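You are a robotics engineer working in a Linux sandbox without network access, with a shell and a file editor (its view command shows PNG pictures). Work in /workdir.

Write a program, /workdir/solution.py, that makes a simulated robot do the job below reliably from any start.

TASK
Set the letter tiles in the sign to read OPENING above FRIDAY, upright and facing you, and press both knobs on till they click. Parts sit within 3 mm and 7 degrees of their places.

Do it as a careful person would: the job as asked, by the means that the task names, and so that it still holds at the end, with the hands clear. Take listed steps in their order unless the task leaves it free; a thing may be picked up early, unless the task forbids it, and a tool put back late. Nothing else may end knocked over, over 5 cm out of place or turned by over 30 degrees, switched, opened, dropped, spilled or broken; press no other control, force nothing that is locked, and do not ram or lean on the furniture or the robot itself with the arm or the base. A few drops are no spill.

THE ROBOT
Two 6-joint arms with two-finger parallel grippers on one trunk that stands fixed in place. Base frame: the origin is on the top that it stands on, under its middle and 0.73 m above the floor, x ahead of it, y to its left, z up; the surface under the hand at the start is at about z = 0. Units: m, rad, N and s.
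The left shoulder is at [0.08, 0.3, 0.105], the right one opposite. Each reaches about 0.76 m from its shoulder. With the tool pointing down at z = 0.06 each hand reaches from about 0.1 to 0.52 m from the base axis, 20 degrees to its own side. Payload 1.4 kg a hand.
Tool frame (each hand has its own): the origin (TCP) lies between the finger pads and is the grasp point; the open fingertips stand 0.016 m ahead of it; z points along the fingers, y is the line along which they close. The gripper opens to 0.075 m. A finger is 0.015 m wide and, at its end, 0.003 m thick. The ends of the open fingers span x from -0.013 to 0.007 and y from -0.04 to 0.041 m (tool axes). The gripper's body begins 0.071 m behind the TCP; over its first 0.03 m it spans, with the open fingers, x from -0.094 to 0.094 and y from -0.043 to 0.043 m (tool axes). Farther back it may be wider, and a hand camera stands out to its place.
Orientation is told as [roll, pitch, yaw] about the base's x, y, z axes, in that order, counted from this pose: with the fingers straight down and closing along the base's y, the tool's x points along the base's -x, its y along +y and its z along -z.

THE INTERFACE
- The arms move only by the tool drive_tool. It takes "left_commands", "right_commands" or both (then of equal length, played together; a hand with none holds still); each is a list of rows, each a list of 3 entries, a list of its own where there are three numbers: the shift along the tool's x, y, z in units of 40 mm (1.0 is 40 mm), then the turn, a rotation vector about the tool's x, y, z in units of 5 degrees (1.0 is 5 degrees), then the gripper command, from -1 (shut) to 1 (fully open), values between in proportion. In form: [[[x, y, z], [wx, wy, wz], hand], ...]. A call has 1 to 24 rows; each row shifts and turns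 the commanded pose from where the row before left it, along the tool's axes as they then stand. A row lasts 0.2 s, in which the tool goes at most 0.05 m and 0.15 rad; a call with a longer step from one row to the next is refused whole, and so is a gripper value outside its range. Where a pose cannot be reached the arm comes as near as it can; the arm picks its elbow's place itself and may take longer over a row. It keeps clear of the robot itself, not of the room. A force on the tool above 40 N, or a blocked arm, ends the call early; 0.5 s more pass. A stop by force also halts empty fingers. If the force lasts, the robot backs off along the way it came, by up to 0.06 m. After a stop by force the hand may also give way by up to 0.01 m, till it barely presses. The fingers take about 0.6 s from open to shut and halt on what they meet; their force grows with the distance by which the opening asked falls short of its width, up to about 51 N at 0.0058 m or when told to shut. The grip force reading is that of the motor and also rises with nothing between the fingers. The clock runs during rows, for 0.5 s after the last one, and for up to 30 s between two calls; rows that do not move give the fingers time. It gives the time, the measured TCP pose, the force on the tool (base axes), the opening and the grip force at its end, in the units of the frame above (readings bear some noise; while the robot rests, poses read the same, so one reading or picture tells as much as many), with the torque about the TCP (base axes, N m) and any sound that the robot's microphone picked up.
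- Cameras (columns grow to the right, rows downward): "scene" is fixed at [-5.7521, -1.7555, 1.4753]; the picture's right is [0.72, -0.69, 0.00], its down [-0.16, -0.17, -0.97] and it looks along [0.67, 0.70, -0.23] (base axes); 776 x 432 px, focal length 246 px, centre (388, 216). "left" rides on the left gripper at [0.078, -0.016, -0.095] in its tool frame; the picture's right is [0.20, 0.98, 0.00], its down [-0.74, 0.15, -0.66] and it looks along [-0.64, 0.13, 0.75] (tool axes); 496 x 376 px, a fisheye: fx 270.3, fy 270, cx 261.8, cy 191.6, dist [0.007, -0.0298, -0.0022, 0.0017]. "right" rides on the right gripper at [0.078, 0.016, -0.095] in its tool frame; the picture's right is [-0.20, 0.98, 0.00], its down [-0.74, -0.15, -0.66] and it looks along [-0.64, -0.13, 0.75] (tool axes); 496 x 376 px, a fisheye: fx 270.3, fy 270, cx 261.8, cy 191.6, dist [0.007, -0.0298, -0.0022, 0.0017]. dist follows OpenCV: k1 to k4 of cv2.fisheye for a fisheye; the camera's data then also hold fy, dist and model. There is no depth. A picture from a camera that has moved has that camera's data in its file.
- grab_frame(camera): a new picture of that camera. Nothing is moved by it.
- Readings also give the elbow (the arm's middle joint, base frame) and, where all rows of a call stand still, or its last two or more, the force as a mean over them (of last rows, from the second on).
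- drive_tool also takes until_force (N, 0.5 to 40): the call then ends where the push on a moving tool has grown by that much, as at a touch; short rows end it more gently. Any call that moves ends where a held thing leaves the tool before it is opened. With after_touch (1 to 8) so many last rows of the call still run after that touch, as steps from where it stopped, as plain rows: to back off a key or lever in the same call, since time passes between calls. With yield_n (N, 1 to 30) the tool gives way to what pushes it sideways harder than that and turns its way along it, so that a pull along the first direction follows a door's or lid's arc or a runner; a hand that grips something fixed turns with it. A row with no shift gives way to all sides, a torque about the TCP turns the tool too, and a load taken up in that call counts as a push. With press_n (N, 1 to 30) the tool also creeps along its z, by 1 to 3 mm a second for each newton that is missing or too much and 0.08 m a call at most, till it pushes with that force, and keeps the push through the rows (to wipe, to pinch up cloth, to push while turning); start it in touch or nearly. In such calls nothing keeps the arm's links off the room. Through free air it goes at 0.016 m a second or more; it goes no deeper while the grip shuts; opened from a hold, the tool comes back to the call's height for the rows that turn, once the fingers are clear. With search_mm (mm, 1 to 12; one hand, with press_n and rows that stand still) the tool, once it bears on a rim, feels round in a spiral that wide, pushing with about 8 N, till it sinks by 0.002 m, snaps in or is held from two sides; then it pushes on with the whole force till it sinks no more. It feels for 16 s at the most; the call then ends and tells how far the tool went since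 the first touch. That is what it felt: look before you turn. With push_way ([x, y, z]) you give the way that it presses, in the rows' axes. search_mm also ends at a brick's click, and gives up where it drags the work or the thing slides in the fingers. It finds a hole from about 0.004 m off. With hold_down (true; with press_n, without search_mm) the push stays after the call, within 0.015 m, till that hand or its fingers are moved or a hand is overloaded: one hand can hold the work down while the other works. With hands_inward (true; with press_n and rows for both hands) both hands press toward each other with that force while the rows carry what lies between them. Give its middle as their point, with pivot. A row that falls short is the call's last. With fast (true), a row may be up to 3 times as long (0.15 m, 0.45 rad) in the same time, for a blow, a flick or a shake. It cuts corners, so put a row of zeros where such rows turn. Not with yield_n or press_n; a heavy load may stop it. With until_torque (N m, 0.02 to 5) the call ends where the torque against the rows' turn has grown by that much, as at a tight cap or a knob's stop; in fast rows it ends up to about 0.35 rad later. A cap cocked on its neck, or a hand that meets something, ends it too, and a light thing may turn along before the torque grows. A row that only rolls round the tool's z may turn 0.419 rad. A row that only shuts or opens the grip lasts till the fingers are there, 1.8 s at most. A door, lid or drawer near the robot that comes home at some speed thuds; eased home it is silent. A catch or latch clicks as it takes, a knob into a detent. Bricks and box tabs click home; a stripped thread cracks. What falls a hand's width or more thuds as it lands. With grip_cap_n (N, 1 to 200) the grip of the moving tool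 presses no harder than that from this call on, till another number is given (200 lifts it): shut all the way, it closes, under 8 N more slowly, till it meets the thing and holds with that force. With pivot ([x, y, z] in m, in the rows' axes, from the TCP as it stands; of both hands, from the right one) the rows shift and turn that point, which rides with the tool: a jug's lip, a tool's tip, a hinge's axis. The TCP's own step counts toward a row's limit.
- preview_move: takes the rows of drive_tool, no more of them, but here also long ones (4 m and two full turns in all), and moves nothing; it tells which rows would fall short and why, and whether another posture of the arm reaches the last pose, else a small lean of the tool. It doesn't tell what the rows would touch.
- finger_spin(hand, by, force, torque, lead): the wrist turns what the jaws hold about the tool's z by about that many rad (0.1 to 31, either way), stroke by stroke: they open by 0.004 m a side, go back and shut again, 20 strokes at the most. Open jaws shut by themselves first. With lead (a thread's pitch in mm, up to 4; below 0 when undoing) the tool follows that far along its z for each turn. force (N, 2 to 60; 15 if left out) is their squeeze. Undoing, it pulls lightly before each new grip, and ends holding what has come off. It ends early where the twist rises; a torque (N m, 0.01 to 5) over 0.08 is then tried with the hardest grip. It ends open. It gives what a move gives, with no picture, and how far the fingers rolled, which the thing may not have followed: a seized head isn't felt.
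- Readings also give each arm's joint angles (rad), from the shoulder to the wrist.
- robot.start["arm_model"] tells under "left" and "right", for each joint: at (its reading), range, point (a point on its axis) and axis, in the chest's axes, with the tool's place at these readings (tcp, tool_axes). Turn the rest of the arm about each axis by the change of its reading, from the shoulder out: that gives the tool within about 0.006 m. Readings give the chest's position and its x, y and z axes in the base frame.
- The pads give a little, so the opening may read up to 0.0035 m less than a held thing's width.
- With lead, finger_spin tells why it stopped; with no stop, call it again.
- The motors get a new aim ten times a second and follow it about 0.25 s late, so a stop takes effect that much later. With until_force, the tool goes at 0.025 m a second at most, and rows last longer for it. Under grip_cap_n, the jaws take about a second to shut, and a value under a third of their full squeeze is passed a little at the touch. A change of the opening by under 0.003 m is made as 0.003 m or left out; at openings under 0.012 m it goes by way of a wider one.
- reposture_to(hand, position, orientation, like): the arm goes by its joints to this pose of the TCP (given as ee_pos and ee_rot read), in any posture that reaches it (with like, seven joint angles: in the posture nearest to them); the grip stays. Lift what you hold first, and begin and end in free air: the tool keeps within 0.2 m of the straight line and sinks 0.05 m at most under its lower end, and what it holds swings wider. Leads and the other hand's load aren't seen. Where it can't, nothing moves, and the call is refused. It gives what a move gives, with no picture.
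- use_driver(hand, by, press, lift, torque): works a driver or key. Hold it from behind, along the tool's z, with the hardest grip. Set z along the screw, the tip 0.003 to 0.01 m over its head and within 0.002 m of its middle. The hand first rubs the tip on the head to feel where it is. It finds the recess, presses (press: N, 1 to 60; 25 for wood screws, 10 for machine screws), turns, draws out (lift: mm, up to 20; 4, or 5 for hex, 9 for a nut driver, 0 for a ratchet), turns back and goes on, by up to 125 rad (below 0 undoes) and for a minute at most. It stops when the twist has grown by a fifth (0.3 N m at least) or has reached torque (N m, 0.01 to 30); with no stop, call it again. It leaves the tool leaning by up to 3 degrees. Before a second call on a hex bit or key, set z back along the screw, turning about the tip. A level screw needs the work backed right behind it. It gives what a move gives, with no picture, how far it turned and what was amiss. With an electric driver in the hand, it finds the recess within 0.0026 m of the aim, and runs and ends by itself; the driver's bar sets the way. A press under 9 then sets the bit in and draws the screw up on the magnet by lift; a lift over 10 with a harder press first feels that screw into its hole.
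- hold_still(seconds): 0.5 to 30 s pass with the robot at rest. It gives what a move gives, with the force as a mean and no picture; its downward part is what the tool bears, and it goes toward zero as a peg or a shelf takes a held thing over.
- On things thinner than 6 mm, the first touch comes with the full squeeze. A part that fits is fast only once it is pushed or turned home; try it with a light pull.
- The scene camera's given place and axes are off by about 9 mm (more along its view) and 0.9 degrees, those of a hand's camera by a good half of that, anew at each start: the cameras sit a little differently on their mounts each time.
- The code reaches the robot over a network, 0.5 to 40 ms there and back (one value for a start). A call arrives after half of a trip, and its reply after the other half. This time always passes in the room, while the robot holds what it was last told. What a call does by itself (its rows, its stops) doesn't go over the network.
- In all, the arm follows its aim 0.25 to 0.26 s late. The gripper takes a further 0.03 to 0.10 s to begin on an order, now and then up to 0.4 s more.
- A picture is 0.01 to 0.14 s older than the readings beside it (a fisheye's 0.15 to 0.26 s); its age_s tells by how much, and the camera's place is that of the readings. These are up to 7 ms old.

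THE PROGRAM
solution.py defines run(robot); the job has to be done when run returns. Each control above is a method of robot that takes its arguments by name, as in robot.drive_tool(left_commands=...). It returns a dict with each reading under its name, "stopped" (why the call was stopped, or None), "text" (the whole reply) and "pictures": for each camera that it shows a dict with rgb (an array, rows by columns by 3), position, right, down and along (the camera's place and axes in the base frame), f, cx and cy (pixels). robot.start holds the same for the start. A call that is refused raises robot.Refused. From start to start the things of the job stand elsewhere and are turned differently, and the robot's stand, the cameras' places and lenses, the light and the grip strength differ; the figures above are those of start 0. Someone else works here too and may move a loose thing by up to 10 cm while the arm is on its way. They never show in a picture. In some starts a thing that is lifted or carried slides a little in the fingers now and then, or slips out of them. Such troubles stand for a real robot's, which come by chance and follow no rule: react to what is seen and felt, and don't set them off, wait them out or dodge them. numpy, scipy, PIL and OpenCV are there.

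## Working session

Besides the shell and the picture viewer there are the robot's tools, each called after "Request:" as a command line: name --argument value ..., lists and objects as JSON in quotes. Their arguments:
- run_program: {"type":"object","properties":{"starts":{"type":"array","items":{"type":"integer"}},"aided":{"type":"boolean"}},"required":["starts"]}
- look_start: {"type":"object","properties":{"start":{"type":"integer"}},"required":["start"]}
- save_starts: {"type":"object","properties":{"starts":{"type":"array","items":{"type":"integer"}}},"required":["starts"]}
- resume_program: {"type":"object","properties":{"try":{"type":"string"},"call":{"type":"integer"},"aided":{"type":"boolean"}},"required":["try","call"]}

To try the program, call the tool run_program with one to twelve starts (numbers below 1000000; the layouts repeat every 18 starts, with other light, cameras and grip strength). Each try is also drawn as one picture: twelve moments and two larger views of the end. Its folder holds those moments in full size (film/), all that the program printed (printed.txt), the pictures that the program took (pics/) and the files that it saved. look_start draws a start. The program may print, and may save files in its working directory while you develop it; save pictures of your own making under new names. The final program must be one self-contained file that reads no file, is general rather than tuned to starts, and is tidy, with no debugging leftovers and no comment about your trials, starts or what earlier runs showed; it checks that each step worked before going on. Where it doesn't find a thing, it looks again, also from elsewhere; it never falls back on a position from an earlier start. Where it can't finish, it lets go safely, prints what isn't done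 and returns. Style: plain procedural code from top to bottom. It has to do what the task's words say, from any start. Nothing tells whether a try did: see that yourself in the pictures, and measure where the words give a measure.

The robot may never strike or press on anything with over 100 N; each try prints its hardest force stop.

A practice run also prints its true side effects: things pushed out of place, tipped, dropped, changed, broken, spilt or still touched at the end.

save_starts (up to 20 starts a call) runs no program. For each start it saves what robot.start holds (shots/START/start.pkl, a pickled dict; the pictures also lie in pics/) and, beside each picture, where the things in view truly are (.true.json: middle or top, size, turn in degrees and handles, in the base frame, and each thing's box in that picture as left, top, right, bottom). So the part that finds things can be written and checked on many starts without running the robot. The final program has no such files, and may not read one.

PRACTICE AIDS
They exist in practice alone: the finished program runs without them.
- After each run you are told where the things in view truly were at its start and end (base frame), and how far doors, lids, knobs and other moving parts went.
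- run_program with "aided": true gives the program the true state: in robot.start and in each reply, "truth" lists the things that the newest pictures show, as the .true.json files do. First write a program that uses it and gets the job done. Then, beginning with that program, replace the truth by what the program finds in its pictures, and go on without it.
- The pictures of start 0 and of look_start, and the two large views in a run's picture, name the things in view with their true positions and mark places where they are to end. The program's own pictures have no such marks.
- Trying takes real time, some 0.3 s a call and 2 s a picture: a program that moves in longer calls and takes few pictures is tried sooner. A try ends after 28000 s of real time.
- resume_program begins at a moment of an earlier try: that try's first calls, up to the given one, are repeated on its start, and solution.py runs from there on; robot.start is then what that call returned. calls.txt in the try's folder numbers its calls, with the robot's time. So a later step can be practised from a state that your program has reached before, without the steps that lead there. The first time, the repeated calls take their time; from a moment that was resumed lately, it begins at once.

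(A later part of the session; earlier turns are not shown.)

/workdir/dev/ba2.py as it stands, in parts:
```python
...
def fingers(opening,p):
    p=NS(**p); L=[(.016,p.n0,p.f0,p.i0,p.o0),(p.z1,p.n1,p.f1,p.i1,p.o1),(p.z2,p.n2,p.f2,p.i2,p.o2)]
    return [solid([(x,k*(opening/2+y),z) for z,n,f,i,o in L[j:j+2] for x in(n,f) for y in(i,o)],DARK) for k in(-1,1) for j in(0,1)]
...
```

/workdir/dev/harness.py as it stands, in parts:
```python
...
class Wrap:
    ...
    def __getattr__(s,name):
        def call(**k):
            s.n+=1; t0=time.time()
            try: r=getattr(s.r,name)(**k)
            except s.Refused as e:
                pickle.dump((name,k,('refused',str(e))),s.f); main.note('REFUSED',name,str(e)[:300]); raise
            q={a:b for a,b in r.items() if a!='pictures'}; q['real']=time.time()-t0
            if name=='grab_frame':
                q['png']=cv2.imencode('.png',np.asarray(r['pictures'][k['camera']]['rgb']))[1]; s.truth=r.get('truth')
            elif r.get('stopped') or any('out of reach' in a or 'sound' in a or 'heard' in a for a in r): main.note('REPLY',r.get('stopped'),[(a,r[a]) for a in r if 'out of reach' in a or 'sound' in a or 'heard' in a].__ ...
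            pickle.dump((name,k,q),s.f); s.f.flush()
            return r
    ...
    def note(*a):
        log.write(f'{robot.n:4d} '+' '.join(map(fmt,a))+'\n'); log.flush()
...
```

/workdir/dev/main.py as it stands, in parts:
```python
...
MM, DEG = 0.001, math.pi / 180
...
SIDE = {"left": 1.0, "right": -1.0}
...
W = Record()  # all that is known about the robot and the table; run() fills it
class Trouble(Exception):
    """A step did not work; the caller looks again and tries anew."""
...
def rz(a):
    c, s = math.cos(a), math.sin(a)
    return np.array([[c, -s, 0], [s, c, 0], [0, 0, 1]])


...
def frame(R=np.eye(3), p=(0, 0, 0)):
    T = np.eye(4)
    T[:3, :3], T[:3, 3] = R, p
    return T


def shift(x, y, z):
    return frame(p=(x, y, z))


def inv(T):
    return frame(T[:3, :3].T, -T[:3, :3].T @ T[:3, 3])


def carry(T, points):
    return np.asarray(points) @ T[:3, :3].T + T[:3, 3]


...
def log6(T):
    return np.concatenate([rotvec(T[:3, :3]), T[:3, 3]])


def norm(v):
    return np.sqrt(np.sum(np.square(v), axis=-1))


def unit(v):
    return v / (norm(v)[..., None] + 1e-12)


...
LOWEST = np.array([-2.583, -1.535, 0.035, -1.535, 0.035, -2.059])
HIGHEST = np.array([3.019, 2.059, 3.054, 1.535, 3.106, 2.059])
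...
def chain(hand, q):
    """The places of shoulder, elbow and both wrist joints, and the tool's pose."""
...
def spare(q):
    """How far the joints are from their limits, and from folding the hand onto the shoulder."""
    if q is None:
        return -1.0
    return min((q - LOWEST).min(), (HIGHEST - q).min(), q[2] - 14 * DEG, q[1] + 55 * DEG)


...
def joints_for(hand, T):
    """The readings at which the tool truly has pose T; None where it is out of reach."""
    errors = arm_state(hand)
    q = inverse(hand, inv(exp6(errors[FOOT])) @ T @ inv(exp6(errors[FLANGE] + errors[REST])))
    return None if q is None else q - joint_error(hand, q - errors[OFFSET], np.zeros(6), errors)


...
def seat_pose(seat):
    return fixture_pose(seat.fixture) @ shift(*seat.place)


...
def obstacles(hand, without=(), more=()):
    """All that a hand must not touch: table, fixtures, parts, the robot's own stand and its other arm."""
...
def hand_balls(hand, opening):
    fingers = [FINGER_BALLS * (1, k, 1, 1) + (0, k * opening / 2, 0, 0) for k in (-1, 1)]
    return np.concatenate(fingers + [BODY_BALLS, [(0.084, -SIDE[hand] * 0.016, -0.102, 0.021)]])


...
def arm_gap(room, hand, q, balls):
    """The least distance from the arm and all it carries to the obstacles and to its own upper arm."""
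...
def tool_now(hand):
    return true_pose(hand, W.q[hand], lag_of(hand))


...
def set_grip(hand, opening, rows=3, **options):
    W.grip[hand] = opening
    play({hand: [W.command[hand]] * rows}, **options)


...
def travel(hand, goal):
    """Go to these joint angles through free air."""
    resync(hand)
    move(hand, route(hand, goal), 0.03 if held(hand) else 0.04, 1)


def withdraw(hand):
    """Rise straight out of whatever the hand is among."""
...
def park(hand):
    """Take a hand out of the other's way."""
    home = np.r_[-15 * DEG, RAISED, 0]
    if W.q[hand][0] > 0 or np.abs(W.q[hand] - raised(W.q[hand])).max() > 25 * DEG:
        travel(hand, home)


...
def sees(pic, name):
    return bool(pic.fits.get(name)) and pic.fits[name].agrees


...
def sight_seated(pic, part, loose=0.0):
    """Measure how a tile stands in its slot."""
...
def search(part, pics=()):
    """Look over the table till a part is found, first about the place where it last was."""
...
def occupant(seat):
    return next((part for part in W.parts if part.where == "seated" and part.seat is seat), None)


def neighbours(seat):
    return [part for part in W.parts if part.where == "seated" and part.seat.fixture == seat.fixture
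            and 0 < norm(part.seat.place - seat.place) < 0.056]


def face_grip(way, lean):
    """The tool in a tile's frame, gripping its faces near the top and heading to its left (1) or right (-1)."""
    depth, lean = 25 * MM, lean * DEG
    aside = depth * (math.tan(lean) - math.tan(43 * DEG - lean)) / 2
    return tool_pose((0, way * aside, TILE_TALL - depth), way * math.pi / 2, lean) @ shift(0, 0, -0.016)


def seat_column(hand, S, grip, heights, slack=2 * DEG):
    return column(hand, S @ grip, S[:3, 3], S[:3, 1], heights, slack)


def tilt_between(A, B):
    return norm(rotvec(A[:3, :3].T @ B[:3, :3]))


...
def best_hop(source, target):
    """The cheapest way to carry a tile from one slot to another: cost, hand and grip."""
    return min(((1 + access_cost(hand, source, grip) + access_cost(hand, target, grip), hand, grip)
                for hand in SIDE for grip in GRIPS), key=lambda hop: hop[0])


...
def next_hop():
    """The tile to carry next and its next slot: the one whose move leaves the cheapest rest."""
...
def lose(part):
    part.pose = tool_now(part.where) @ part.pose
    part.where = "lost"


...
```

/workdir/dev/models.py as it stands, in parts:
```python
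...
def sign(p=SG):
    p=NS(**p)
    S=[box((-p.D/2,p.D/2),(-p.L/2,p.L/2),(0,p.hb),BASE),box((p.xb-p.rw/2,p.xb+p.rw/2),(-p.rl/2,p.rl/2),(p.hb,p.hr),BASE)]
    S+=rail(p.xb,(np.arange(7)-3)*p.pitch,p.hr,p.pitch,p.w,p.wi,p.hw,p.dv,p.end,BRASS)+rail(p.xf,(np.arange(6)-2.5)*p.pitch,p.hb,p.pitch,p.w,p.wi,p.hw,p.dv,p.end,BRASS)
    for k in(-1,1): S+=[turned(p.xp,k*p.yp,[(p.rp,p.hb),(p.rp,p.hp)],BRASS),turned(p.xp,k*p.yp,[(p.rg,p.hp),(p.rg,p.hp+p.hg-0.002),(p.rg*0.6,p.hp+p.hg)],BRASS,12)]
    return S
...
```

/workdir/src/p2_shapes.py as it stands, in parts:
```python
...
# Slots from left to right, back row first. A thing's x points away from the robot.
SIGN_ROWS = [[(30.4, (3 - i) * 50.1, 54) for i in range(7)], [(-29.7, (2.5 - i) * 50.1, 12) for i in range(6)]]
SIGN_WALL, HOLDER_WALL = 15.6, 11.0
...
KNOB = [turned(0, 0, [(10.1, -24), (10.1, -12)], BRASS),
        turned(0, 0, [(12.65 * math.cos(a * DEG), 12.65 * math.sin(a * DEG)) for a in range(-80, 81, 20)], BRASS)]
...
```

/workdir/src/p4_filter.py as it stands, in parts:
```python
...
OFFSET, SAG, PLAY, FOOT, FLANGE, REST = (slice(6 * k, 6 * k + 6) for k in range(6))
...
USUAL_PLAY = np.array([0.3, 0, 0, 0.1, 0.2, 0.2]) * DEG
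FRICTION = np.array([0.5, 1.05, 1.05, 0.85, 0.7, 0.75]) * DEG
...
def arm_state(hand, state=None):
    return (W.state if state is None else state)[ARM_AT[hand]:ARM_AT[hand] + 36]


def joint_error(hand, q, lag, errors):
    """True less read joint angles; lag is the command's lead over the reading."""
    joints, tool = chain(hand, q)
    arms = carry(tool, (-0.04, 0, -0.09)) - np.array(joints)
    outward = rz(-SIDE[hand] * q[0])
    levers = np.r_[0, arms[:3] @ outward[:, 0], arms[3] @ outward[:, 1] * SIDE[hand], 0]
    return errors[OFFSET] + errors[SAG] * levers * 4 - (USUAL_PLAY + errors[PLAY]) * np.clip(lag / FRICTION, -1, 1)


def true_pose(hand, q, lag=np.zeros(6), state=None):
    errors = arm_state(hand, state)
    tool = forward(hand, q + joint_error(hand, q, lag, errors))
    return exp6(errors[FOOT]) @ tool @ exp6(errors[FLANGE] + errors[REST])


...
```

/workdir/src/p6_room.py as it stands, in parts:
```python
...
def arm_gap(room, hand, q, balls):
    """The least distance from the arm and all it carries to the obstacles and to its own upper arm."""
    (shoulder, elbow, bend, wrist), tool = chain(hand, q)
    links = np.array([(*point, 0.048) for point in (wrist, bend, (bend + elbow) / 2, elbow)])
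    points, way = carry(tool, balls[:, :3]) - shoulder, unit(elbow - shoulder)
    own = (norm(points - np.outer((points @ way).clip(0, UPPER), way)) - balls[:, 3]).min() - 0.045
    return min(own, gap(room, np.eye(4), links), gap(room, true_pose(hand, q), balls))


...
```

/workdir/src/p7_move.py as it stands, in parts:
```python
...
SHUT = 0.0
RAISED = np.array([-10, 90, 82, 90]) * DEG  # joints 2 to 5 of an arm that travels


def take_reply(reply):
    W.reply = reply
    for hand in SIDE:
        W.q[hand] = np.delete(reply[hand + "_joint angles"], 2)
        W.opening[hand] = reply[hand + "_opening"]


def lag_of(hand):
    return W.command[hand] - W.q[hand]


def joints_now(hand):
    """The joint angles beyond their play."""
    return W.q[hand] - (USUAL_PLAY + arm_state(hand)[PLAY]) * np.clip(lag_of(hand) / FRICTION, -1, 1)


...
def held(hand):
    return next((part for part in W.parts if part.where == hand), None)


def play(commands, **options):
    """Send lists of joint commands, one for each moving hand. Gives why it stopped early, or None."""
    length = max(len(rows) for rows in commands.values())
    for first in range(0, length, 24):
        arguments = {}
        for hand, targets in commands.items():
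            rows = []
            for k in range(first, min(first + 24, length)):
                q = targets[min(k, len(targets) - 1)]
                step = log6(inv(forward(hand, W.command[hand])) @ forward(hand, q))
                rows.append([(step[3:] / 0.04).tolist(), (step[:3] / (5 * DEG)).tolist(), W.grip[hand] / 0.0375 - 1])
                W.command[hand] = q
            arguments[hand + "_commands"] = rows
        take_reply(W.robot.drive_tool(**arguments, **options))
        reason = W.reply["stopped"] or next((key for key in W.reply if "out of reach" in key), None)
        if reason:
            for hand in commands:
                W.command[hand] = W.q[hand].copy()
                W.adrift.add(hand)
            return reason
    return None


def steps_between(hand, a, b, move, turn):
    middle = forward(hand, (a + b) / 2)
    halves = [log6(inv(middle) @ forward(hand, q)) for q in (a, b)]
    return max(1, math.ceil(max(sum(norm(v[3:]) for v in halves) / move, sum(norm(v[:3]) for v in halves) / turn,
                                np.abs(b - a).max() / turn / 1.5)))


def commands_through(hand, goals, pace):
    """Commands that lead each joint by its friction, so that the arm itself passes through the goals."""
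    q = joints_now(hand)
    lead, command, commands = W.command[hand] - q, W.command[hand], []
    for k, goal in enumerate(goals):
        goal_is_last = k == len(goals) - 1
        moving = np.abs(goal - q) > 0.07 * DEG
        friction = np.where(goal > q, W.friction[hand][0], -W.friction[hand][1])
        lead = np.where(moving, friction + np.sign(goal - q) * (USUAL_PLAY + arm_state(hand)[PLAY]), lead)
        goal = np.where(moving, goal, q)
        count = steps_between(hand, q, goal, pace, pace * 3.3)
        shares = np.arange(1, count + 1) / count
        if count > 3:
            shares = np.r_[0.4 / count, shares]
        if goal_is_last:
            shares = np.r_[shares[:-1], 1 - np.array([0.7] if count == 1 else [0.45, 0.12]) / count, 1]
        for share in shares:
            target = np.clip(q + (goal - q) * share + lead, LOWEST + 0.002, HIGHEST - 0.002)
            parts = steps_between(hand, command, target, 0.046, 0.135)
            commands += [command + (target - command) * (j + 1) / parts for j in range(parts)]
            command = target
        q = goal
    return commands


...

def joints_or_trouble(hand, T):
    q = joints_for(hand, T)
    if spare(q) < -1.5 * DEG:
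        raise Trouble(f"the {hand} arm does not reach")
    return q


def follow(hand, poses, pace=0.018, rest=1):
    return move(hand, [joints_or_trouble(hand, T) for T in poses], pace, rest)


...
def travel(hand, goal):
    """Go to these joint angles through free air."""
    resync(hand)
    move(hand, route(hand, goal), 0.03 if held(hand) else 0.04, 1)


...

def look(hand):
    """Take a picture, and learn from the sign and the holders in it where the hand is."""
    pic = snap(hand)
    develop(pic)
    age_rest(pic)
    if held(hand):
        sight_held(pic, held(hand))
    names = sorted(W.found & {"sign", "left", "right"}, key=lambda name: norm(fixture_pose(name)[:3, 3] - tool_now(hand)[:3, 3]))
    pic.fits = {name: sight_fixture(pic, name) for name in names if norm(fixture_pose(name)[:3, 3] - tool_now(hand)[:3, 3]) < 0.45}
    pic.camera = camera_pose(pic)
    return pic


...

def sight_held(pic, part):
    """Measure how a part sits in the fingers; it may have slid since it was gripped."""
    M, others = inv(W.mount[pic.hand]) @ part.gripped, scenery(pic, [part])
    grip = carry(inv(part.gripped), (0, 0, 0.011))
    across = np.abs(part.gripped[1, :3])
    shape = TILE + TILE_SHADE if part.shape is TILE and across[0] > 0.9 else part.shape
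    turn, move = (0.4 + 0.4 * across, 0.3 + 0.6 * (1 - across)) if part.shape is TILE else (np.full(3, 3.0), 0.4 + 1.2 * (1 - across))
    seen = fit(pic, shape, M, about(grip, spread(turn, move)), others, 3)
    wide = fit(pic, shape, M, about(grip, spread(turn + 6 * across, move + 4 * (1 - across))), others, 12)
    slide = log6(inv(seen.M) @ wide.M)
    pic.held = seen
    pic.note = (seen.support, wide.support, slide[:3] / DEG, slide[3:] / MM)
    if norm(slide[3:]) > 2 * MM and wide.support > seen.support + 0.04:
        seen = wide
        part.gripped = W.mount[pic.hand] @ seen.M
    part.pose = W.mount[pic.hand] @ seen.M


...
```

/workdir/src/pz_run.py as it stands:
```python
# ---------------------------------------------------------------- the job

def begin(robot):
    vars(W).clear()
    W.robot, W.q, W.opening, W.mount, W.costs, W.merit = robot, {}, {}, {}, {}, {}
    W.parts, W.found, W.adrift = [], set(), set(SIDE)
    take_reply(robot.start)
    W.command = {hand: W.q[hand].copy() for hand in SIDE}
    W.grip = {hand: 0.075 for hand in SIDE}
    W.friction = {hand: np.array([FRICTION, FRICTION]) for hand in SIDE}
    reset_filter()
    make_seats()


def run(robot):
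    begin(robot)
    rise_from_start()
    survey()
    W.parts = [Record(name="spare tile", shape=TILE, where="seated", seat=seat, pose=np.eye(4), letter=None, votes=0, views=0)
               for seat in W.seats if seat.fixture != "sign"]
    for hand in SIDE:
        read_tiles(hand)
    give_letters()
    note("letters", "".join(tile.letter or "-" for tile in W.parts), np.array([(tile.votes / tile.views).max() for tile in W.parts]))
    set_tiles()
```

```bash
cd /workdir; cp -r src src_bak_016; python3 - <<'E'
import re
def sub(f,a,b,n=1):
    s=open(f).read(); assert s.count(a)>=1,(f,a); open(f,'w').write(s.replace(a,b) if n==0 else s.replace(a,b,n))
# levers
sub('src/p4_filter.py','''def joint_error(hand, q, lag, errors):
    """True less read joint angles; lag is the command's lead over the reading."""
    joints, tool = chain(hand, q)
    arms = carry(tool, (-0.04, 0, -0.09)) - np.array(joints)
    outward = rz(-SIDE[hand] * q[0])
    levers = np.r_[0, arms[:3] @ outward[:, 0], arms[3] @ outward[:, 1] * SIDE[hand], 0]
    return errors[OFFSET] + errors[SAG] * levers * 4 - (USUAL_PLAY + errors[PLAY]) * np.clip(lag / FRICTION, -1, 1)
''','''def levers(hand, q, point=(-0.04, 0, -0.09)):
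    """The lever that a weight at this point of the tool has on each joint; by default it is the hand's own."""
    joints, tool = chain(hand, q)
    arms = carry(tool, point) - np.array(joints)
    outward = rz(-SIDE[hand] * q[0])
    return np.r_[0, arms[:3] @ outward[:, 0], arms[3] @ outward[:, 1] * SIDE[hand], 0]


def joint_error(hand, q, lag, errors):
    """True less read joint angles; lag is the command's lead over the reading."""
    return errors[OFFSET] + errors[SAG] * levers(hand, q) * 4 - (USUAL_PLAY + errors[PLAY]) * np.clip(lag / FRICTION, -1, 1)
''')
sub('src/p2_shapes.py','(30.4, (3 - i) * 50.1, 54) for i in range(7)','(30.4, (3 - i) * 50.1, 54) for i in range(7)')
sub('src/p6_room.py','''    links = np.array([(*point, 0.048) for point in (wrist, bend, (bend + elbow) / 2, elbow)])
''','''    outboard = np.cross(rz(-SIDE[hand] * q[0])[:, 1], unit(bend - wrist))
    links = np.array([(*point, 0.048) for point in (wrist, bend, (bend + elbow) / 2, elbow)]
                     + [(*(wrist + 0.054 * outboard), 0.044), (*(bend + 0.04 * outboard), 0.044)])
''')
s=open('src/p7_move.py').read()
a=s.index('def commands_through'); b=s.index('def joints_or_trouble')
s=s[:a]+'''def trail_terms(hand, q, way):
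    """What makes each joint trail its command when it moves this way, in the order of the columns of TRAIL."""
    part, own = held(hand), levers(hand, q) / 0.1
    weight = 0 if part is None else 1 if part.shape is KNOB else 0.3
    return np.stack([way, way * np.abs(own), own, weight * levers(hand, q, (0, 0, 0)) / 0.1, np.ones(6)], 1)


def lead_for(hand, q, way):
    """How far each command has to be ahead of its joint to move it this way."""
    return (trail_terms(hand, q, way) * W.trail[hand]).sum(1) * DEG + way * (USUAL_PLAY + arm_state(hand)[PLAY])


def learn_trail(hand, step):
    """After a step through free air, the commands' lead over the readings shows how the joints trail."""
    terms = trail_terms(hand, W.q[hand], np.sign(step))
    for j in np.flatnonzero(np.abs(step) > 0.1 * DEG):
        cov = W.trail_cov[hand][j] + np.diag(0.15 * TRAIL_SPREAD[j]) ** 2
        gain = cov @ terms[j] / (terms[j] @ cov @ terms[j] + 0.27 ** 2)
        W.trail[hand][j] += gain * np.clip(lag_of(hand)[j] / DEG - terms[j] @ W.trail[hand][j], -2, 2)
        W.trail_cov[hand][j] = cov - np.outer(gain, terms[j] @ cov)


def commands_through(hand, goals, pace):
    """Commands that lead each joint by what it trails, so that the arm itself passes through the goals."""
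    q = joints_now(hand)
    lead, command, commands = W.command[hand] - q, W.command[hand], []
    for k, goal in enumerate(goals):
        way = np.sign(goal - q) * (np.abs(goal - q) > 0.07 * DEG)
        goal, needed = np.where(way, goal, q), lead_for(hand, goal, way)
        if k == 0 and np.abs(goal - q).max() < 4 * DEG:
            needed += way * np.clip(way * (lead - needed), 0, 0.8 * DEG)
        band = [lead_for(hand, goal, np.full(6, sign * 1.2)) for sign in (-1, 1)]
        lead = np.where(way, needed, np.clip(lead, *band))
        count = steps_between(hand, q, goal, pace, pace * 3.3)
        shares = np.arange(1, count + 1) / count
        if count > 3:
            shares = np.r_[0.4 / count, shares]
        if k == len(goals) - 1:
            shares = np.r_[shares[:-1], 1 - np.array([0.7] if count == 1 else [0.45, 0.12]) / count, 1]
        first_lead = np.where(way, lead + lead_for(hand, q, way) - lead_for(hand, goal, way), lead)
        for share in shares:
            target = np.clip((q + first_lead) * (1 - share) + (goal + lead) * share, LOWEST + 0.002, HIGHEST - 0.002)
            parts = steps_between(hand, command, target, 0.046, 0.135)
            commands += [command + (target - command) * (j + 1) / parts for j in range(parts)]
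            command = target
        q = goal
    return commands


def move(hand, goals, pace=0.014, free=True):
    """Take the arm through joint goals at so many metres a row, and let it come to rest; free tells that it touches nothing."""
    step = goals[-1] - ([joints_now(hand)] + goals)[-2]
    commands = commands_through(hand, goals, pace)
    reason = play({hand: commands + commands[-1:]})
    part = held(hand)
    if part and (W.opening[hand] < 3 * MM or "left the tool" in str(reason)):
        lose(part)
        raise Trouble(f"{part.name} slipped out of the {hand} hand")
    if reason:
        raise Trouble(f"the {hand} arm was stopped: {reason}")
    note("   move", (goals[-1] - joints_now(hand)) / DEG, lag_of(hand) / DEG, step / DEG)
    if free and norm(W.reply[hand + "_wrist_force"]) < 9:
        learn_trail(hand, step)


def correction(hand, load, goal, slack):
    """Joint angles that bring a frame on the tool to its goal by as few joints as will do, since each lands a little off."""
    def error(q):
        return log6(inv(goal) @ true_pose(hand, q, lag) @ load) / slack

    lag, best = lag_of(hand), (math.inf, None)
    way, now = lag - lead_for(hand, W.q[hand], np.zeros(6)), error(W.q[hand])
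    J = np.transpose([(error(W.q[hand] + 1e-4 * axis) - now) / 1e-4 for axis in np.eye(6)])
    for used in itertools.product((0, 1), repeat=6):
        step = np.linalg.lstsq(J * used, -now, rcond=1e-6)[0]
        scatter = norm(J.T) * used * np.where(step * way > 0, 0.1, 0.17) * DEG
        beyond = max(0, min(spare(W.q[hand]), 1.2 * DEG) - spare(W.q[hand] + step)) / (0.1 * DEG)
        best = min(best, (norm(now + J @ step) ** 2 + norm(scatter) ** 2 + beyond ** 2, step), key=lambda trial: trial[0])
    return joints_now(hand) + best[1]


def nudge(hand, load, goal, slack, free=True):
    move(hand, [correction(hand, load, goal, slack)], 0.008, free)


'''+s[b:]
s=s.replace('''def follow(hand, poses, pace=0.018, rest=1):
    return move(hand, [joints_or_trouble(hand, T) for T in poses], pace, rest)''','''def follow(hand, poses, pace=0.018, free=True):
    move(hand, [joints_or_trouble(hand, T) for T in poses], pace, free)''')
s=s.replace('0.03 if held(hand) else 0.04, 1)','0.03 if held(hand) else 0.04)')
s=s.replace('''RAISED = np.array([-10, 90, 82, 90]) * DEG  # joints 2 to 5 of an arm that travels
''','''RAISED = np.array([-10, 90, 82, 90]) * DEG  # joints 2 to 5 of an arm that travels

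# By how many degrees each joint trails its command: through friction, through friction under load, through the
# weight of the hand and that of a knob (each for a lever of 0.1 m), and otherwise.
TRAIL = np.array([[0.4, 0, 0, 0, 0], [0.33, 0.29, 0, -0.15, 0], [0.72, 0.07, 0, -0.1, 0],
                  [0.65, 0.28, 0, -0.9, 0], [0.59, 0.6, 0, 0.8, 0], [0.62, 0, 0, 0, 0]])
TRAIL_SPREAD = np.array([[0.1, 0, 0, 0, 0.12], [0.2, 0.08, 0.06, 0.08, 0.2], [0.25, 0.05, 0.06, 0.08, 0.22],
                         [0.12, 0.12, 0.3, 0.45, 0.2], [0.1, 0.2, 0.45, 0.45, 0.12], [0.1, 0, 0, 0, 0.18]])
''')
s=s.replace('''    W.reply = reply
''','''    W.reply = reply
    W.clicks += "snap" in str(reply.get("heard"))
''')
s=s.replace('''next((key for key in W.reply if "out of reach" in key), None)''','''next((line for line in W.reply["text"].splitlines()
                                             if "out of reach" in line or "leant on" in line and not W.leaning), None)
        W.leaning = "leant on" in W.reply["text"]''')
s=s.replace('''def look(hand):
    """Take a picture, and learn from the sign and the holders in it where the hand is."""''','''def look(hand, slides=True):
    """Take a picture, and learn from it where the hand is and how it holds what it carries."""''')
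s=s.replace('sight_held(pic, held(hand))','sight_held(pic, held(hand), slides)').replace('def sight_held(pic, part):','def sight_held(pic, part, slides):')
s=s.replace('if norm(slide[3:]) > 2 * MM and wide','if slides and norm(slide[3:]) > 2 * MM and wide')
open('src/p7_move.py','w').write(s)
sub('dev/harness.py','def look(hand):\n        pic=look0(hand)','def look(hand,*a):\n        pic=look0(hand,*a)')
sub('dev/harness.py',"elif r.get('stopped') or","elif r.get('stopped') or 'leant' in r['text'] or")
E
grep -n "back" /workdir/dev/t20.py | head; grep -h " left tile" runs/014*/log.txt | head -0; python3 - <<'E'
import glob,re,numpy as np
R={'1':[],'2':[]}
for f in glob.glob('/workdir/runs/014*/log.txt'):
    row=None
    for l in open(f):
        m=re.search(r' seat .* sign (\d)\.',l)
        if m: row=m.group(1)
        elif ' seat ' in l: row=None
        m=re.search(r'^ *\d+ left tile \w \[(.*?)\] \[(.*?)\] (.*)',l)
        if m and row: R[row].append([float(v) for v in (m.group(1)+' '+m.group(2)+' '+m.group(3)).split()])
for k,v in R.items(): v=np.array(v); print(k,len(v),np.median(v,0).round(2),v.std(0).round(2),v.min(0),v.max(0))
E
```

```text
1 67 [-0.18  0.07  0.47 -0.12  0.4   0.1   0.95] [0.32 0.17 0.51 0.47 0.34 0.43 0.06] [-0.84 -0.4  -0.45 -1.4  -0.54 -0.94  0.77] [0.5  0.41 1.9  0.67 1.3  1.1  1.  ]
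2 78 [-0.29  0.04 -0.36 -0.1   0.31 -0.08  0.96] [0.22 0.17 0.56 0.61 0.33 0.59 0.11] [-0.81 -0.37 -1.4  -2.1  -0.49 -1.3   0.34] [0.2 0.5 1.5 1.5 1.1 1.5 1. ]
```

```bash
cd /workdir; cat > src/p9_tiles.py <<'E'
# ---------------------------------------------------------------- carrying tiles

GRIP_SLACK = np.array([3 * DEG, 3 * DEG, 3 * DEG, 2 * MM, 1 * MM, 1.5 * MM])
SLOT_SLACK = np.array([1.3 * DEG, 2 * DEG, 1.2 * DEG, 0.5 * MM, 1.3 * MM, 1.3 * MM])

# A tile enters its slot with one corner first. The ways that are tried in turn: which corner (1 is the handier one),
# the tilt in degrees, and in millimetres how far from the slot's end the corner enters and how far off its middle line.
ENTRIES = [(1, 6, 4.5, 0), (1, 8, 7, 0), (1, 6, 4.5, 0.9), (1, 6, 4.5, -0.9), (-1, 6, 4.5, 0), (1, 10, 4, 0), (-1, 8, 7, 0)]


def lose(part):
    part.pose = tool_now(part.where) @ part.pose
    part.where = "lost"


def rise_heights(first, last):
    return np.linspace(first, last, 2 + int(abs(last - first) / 0.018))


def look_at(hand, name):
    """Look, and make sure that a fixture is seen; one that isn't may have been pushed."""
    pic = look(hand)
    if not sees(pic, name):
        loosen(name, 5)
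        pic = look(hand)
    if not sees(pic, name):
        W.doubted.add(name)
        raise Trouble(f"the {name} fixture is not seen where it was")
    return pic


def loosen(name, doubt=1):
    """A holder that was touched may have shifted a little."""
    at = FIXTURE_AT[name]
    W.cov[at, at] += (doubt * np.diag([1 * MM, 1 * MM, 0.4 * DEG])) ** 2 * (0.1 if name == "sign" else 1)


def clamped(pose):
    """A tile's pose in the tool, laid flat between the fingers."""
    normal = pose[:3, 0]
    R = rot(np.cross(normal, (0, math.copysign(1, normal[1]), 0))) @ pose[:3, :3]
    return frame(R, pose[:3, 3] * (1, 0, 1))


def pick_tile(hand, tile, grip):
    """Take a tile out of its slot by its faces."""
    def grip_poses(heights):
        S = seat_pose(seat) @ shift(carry(tile.pose, (0, 0, 0.05))[0] * 0.5, tile.pose[1, 3], 0)
        poses = seat_column(hand, S, face_grip(*grip), heights)
        if not poses:
            raise Trouble(f"the {hand} arm does not reach {tile.name}")
        return poses

    def offset(height):
        return carry(inv(seat_pose(seat)), tool_now(hand)[:3, 3]) - carry(inv(seat_pose(seat)), grip_poses([height])[0][:3, 3])

    seat = tile.seat
    park(OTHER[hand])
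    W.grip[hand] = PICK_OPENING
    travel(hand, joints_or_trouble(hand, grip_poses(rise_heights(0, 0.045))[-1]))
    seen = sight_seated(look_at(hand, seat.fixture), tile)
    note("pick", hand, tile.name, offset(0.045) / MM, seen.good, seen.support, log6(tile.pose)[:3] / DEG)
    if abs(offset(0.045)[0]) > 6 * MM:
        follow(hand, grip_poses([0.04]))
        sight_seated(look_at(hand, seat.fixture), tile)
    follow(hand, grip_poses(rise_heights(0, 0.032))[::-1], free=False)
    seen = sight_seated(look(hand), tile)
    if offset(0)[2] > 12 * MM:
        raise Trouble(f"the fingers do not pass down over {tile.name}")
    for _ in range(3):
        note("pick", hand, tile.name, offset(0) / MM, seen.good, seen.support)
        if (np.abs(offset(0)) < np.array([2, 3.5, 3]) * MM).all():
            break
        nudge(hand, np.eye(4), grip_poses([0])[0], GRIP_SLACK)
    set_grip(hand, SHUT)
    if not 5 * MM < W.opening[hand] < 12 * MM:
        set_grip(hand, PICK_OPENING)
        W.doubted.add(seat.fixture)
        raise Trouble(f"{tile.name} is not gripped")
    tile.pose = tile.gripped = clamped(inv(tool_now(hand)) @ seat_pose(seat) @ shift(0, tile.pose[1, 3], 0))
    tile.where = hand
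    look(hand, False)
    loosen(seat.fixture)
    follow(hand, seat_column(hand, seat_pose(seat), inv(tile.pose), rise_heights(0.012, 0.08)))


def slot_poses(hand, tile, seat, heights, aside=0.0, tilt=0.0, across=0.0):
    """The tool's poses for holding a tile at some heights over the floor of a slot."""
    poses = seat_column(hand, seat_pose(seat) @ frame(rx(tilt), (across, aside, 0)), inv(tile.pose), heights)
    if not poses:
        raise Trouble(f"the {hand} arm does not reach slot {seat.name}")
    return poses


def slot_offset(hand, tile, seat):
    """How the tile in the hand is turned and shifted from its place in a slot."""
    return log6(inv(seat_pose(seat)) @ tool_now(hand) @ tile.pose)


def handier_corner(hand, tile, seat):
    """Whether a tile had better enter with its left (1) or its right (-1) corner first; its top leans that way."""
    def cost(side):
        S = seat_pose(seat) @ frame(rx(-side * 6 * DEG), (0, -side * 3 * MM, 0))
        poses = seat_column(hand, S, inv(tile.pose), [seat.wall + 0.006])
        if not poses:
            return math.inf
        beside = any(side * (other.seat.place[1] - seat.place[1]) > 0 for other in neighbours(seat))
        clear = gap(obstacles(hand), poses[0], hand_balls(hand, TILE_THICK))
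        return 5 * beside + tilt_between(poses[0], S @ inv(tile.pose)) / DEG + max(0, 5 - clear / MM) + 0.5 * side * tile.pose[0, 1]
    return min((1, -1), key=cost)


def enter_slot(hand, tile, seat, rim, side, tilt, inside, across):
    """Dip one corner of the tile into the slot, slide it to the slot's end and go down. Tells whether the aim was true."""
    def pose(corner_height, aside, tilt):
        height = rim + corner_height + TILE_WIDE / 2 * math.sin(tilt)
        return slot_poses(hand, tile, seat, [height], side * aside, -side * tilt, across)[0]

    def miss():
        off = log6(inv(pose(3.5 * MM, 1.2 * MM - inside, tilt) @ tile.pose) @ tool_now(hand) @ tile.pose)
        return np.array([abs(off[3]) + abs(off[2]) * TILE_WIDE / 2, abs(off[4]), abs(off[5]), abs(off[0])])

    for _ in range(4):
        note("  hover", miss() / (MM, MM, MM, DEG), slot_offset(hand, tile, seat) / ([DEG] * 3 + [MM] * 3))
        if (miss() < (1.1 * MM, 2 * MM, 3 * MM, 2 * DEG)).all():
            break
        nudge(hand, tile.pose, pose(3.5 * MM, 1.2 * MM - inside, tilt) @ tile.pose, SLOT_SLACK)
    dip = correction(hand, tile.pose, pose(-4.5 * MM, 1.2 * MM - inside, tilt) @ tile.pose, SLOT_SLACK)
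    slide = [joints_or_trouble(hand, T) for T in (pose(-5.5 * MM, 4 * MM, tilt), pose(-9 * MM, 2.5 * MM, tilt / 2))]
    move(hand, [dip] + slide, 0.006, False)
    off = slot_offset(hand, tile, seat)
    note("  entered", off[3:] / MM, off[:3] / DEG, W.reply[hand + "_wrist_force"])
    return abs(off[3] - across) + abs(off[2]) * TILE_WIDE / 2 < 1.1 * MM


def seat_tile(hand, tile, seat):
    """Set the tile in the hand down in a slot, and let go."""
    def height():
        return slot_offset(hand, tile, seat)[5]

    def check():
        pic = look_at(hand, seat.fixture)
        off = slot_offset(hand, tile, seat)
        note("seat", hand, tile.name, seat.name, off[3:] / MM, off[:3] / DEG, pic.held.good, pic.fits[seat.fixture].good, *pic.note)

    beside = [np.sign(seat.place[1] - other.seat.place[1]) for other in neighbours(seat)]
    aside = 3 * MM * sum(beside)
    travel(hand, joints_or_trouble(hand, slot_poses(hand, tile, seat, rise_heights(0, 0.078), aside)[-1]))
    check()
    if beside and height() > TILE_TALL - 4 * MM:
        for wander in (0, 3 * MM, -3 * MM):
            if height() < TILE_TALL + 3 * MM or abs(slot_offset(hand, tile, seat)[4] - aside - wander) > 3 * MM:
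                follow(hand, slot_poses(hand, tile, seat, [0.073], aside + wander))
            follow(hand, slot_poses(hand, tile, seat, [0.055], aside + wander), free=False)
            if height() < TILE_TALL - 5 * MM:
                break
            check()
        else:
            raise Trouble(f"{tile.name} does not pass its neighbours")
    handy, higher, tried = handier_corner(hand, tile, seat), 0.0, 0
    path = slot_poses(hand, tile, seat, rise_heights(seat.wall + 0.016, max(seat.wall + 0.017, height() - 0.012)), aside / 2)[::-1]
    for _ in range(12):
        corner, tilt, inside, across = ENTRIES[int(tried) % len(ENTRIES)] * np.array([handy, DEG, MM, MM])
        rim = seat.wall + higher
        follow(hand, path + slot_poses(hand, tile, seat, [rim + 0.007], corner * (1.2 * MM - inside), -corner * tilt, across))
        check()
        path = []
        tried += 1 if enter_slot(hand, tile, seat, rim, corner, tilt, inside, across) else 0.5
        for depth in (1 * MM, 4 * MM):
            if 3 * MM < height() < rim - 2.5 * MM:
                nudge(hand, tile.pose, slot_poses(hand, tile, seat, [-depth])[0] @ tile.pose, SLOT_SLACK, False)
                note("  pushed", slot_offset(hand, tile, seat) / ([DEG] * 3 + [MM] * 3), W.reply[hand + "_wrist_force"])
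        look(hand, False)
        if height() < higher + 0.42 * seat.wall:
            break
        higher = max(higher, min(height() - seat.wall - 2.5 * MM, 8 * MM))
        note("  blocked", height() / MM, higher / MM)
        path = slot_poses(hand, tile, seat, [rim + 0.004], slot_offset(hand, tile, seat)[4])
    else:
        raise Trouble(f"{tile.name} does not go into slot {seat.name}")
    grip = inv(tile.pose)
    tile.where, tile.seat, tile.pose = "seated", seat, np.eye(4)
    set_grip(hand, PICK_OPENING - 2 * MM, 2)
    loosen(seat.fixture)
    follow(hand, seat_column(hand, seat_pose(seat), grip, rise_heights(0.012, 0.045)))
    seen = sight_seated(look(hand), tile, 2)
    note("left", tile.name, log6(tile.pose)[3:] / MM, log6(tile.pose)[:3] / DEG, seen.good)
    if seen.good < 0.6 or tile.pose[2, 3] > 4 * MM:
        W.doubted.add(seat.fixture)


def spare_seats(hand, tile):
    """Free slots that the hand can set its tile in as it now holds it: the tile's own first, then those of the holders."""
    ranked, room, balls = [], obstacles(hand), hand_balls(hand, PICK_OPENING)
    for seat in W.seats:
        S = seat_pose(seat)
        poses = seat_column(hand, S, inv(tile.pose), [0, seat.wall + 0.008, 0.045, 0.078])
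        if not occupant(seat) and len(poses) == 4:
            clear = min(arm_gap(room, hand, joints_for(hand, T), balls) for T in poses)
            lean = tilt_between(poses[1], S @ inv(tile.pose)) / DEG
            if clear > 2 * MM and lean < 9:
                ranked.append((0.1 * lean + 0.3 * len(neighbours(seat)) + (seat.fixture == "sign") + 2 * W.misses.count(seat.name), seat))
    return [seat for _, seat in sorted(ranked, key=lambda trial: trial[0])]


def carry_tile(tile, seat):
    """Carry a tile from its slot to another; if it doesn't go in there, set it in any other slot."""
    _, hand, grip = best_hop(tile.seat, seat)
    print(f"{tile.name}: from {tile.seat.name} to {seat.name} with the {hand} hand")
    keys = [(hand, place.name, grip) for place in (tile.seat, seat)]
    try:
        pick_tile(hand, tile, grip)
    except Trouble as trouble:
        recover(hand, trouble, keys[0])
    for attempt in range(5):
        if tile.where != hand:
            return
        try:
            seat_tile(hand, tile, seat)
        except Trouble as trouble:
            recover(hand, trouble, keys[1] if attempt == 0 else None)
            W.misses.append(seat.name)
            if tile.where == hand and (attempt or "reach" in str(trouble) or "go into" in str(trouble)):
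                seat = (spare_seats(hand, tile) + [seat])[0]


def recover(hand, trouble, key=None):
    """Get clear after a step that failed, and make the way in which it was tried less likely to be chosen again."""
    print(f"{trouble}; trying anew")
    if key:
        W.costs[key] += 0.5
        W.costs = {key: cost for key, cost in W.costs.items() if len(key) != 2}
    try:
        withdraw(hand)
    except Trouble as further:
        print(further)
    if held(hand):
        look(hand)


def set_tiles():
    for _ in range(45):
        tile, seat = next_hop()
        if tile is None or any(held(hand) for hand in SIDE):
            return
        carry_tile(tile, seat)


def note(*a):
    pass


E
python3 - <<'E'
def sub(f,a,b):
    s=open(f).read(); assert s.count(a)>=1,(f,a); open(f,'w').write(s.replace(a,b,1))
sub('/workdir/src/pz_run.py','''    W.friction = {hand: np.array([FRICTION, FRICTION]) for hand in SIDE}
''','''    W.trail = {hand: TRAIL.copy() for hand in SIDE}
    W.trail_cov = {hand: np.array([np.diag(row ** 2) for row in TRAIL_SPREAD]) for hand in SIDE}
''')
sub('/workdir/src/pz_run.py','''    W.parts, W.found, W.adrift = [], set(), set(SIDE)
''','''    W.parts, W.found, W.doubted, W.adrift, W.misses, W.clicks, W.leaning = [], set(), set(), set(SIDE), [], 0, False
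''')
E
```

```text
(no output)
```

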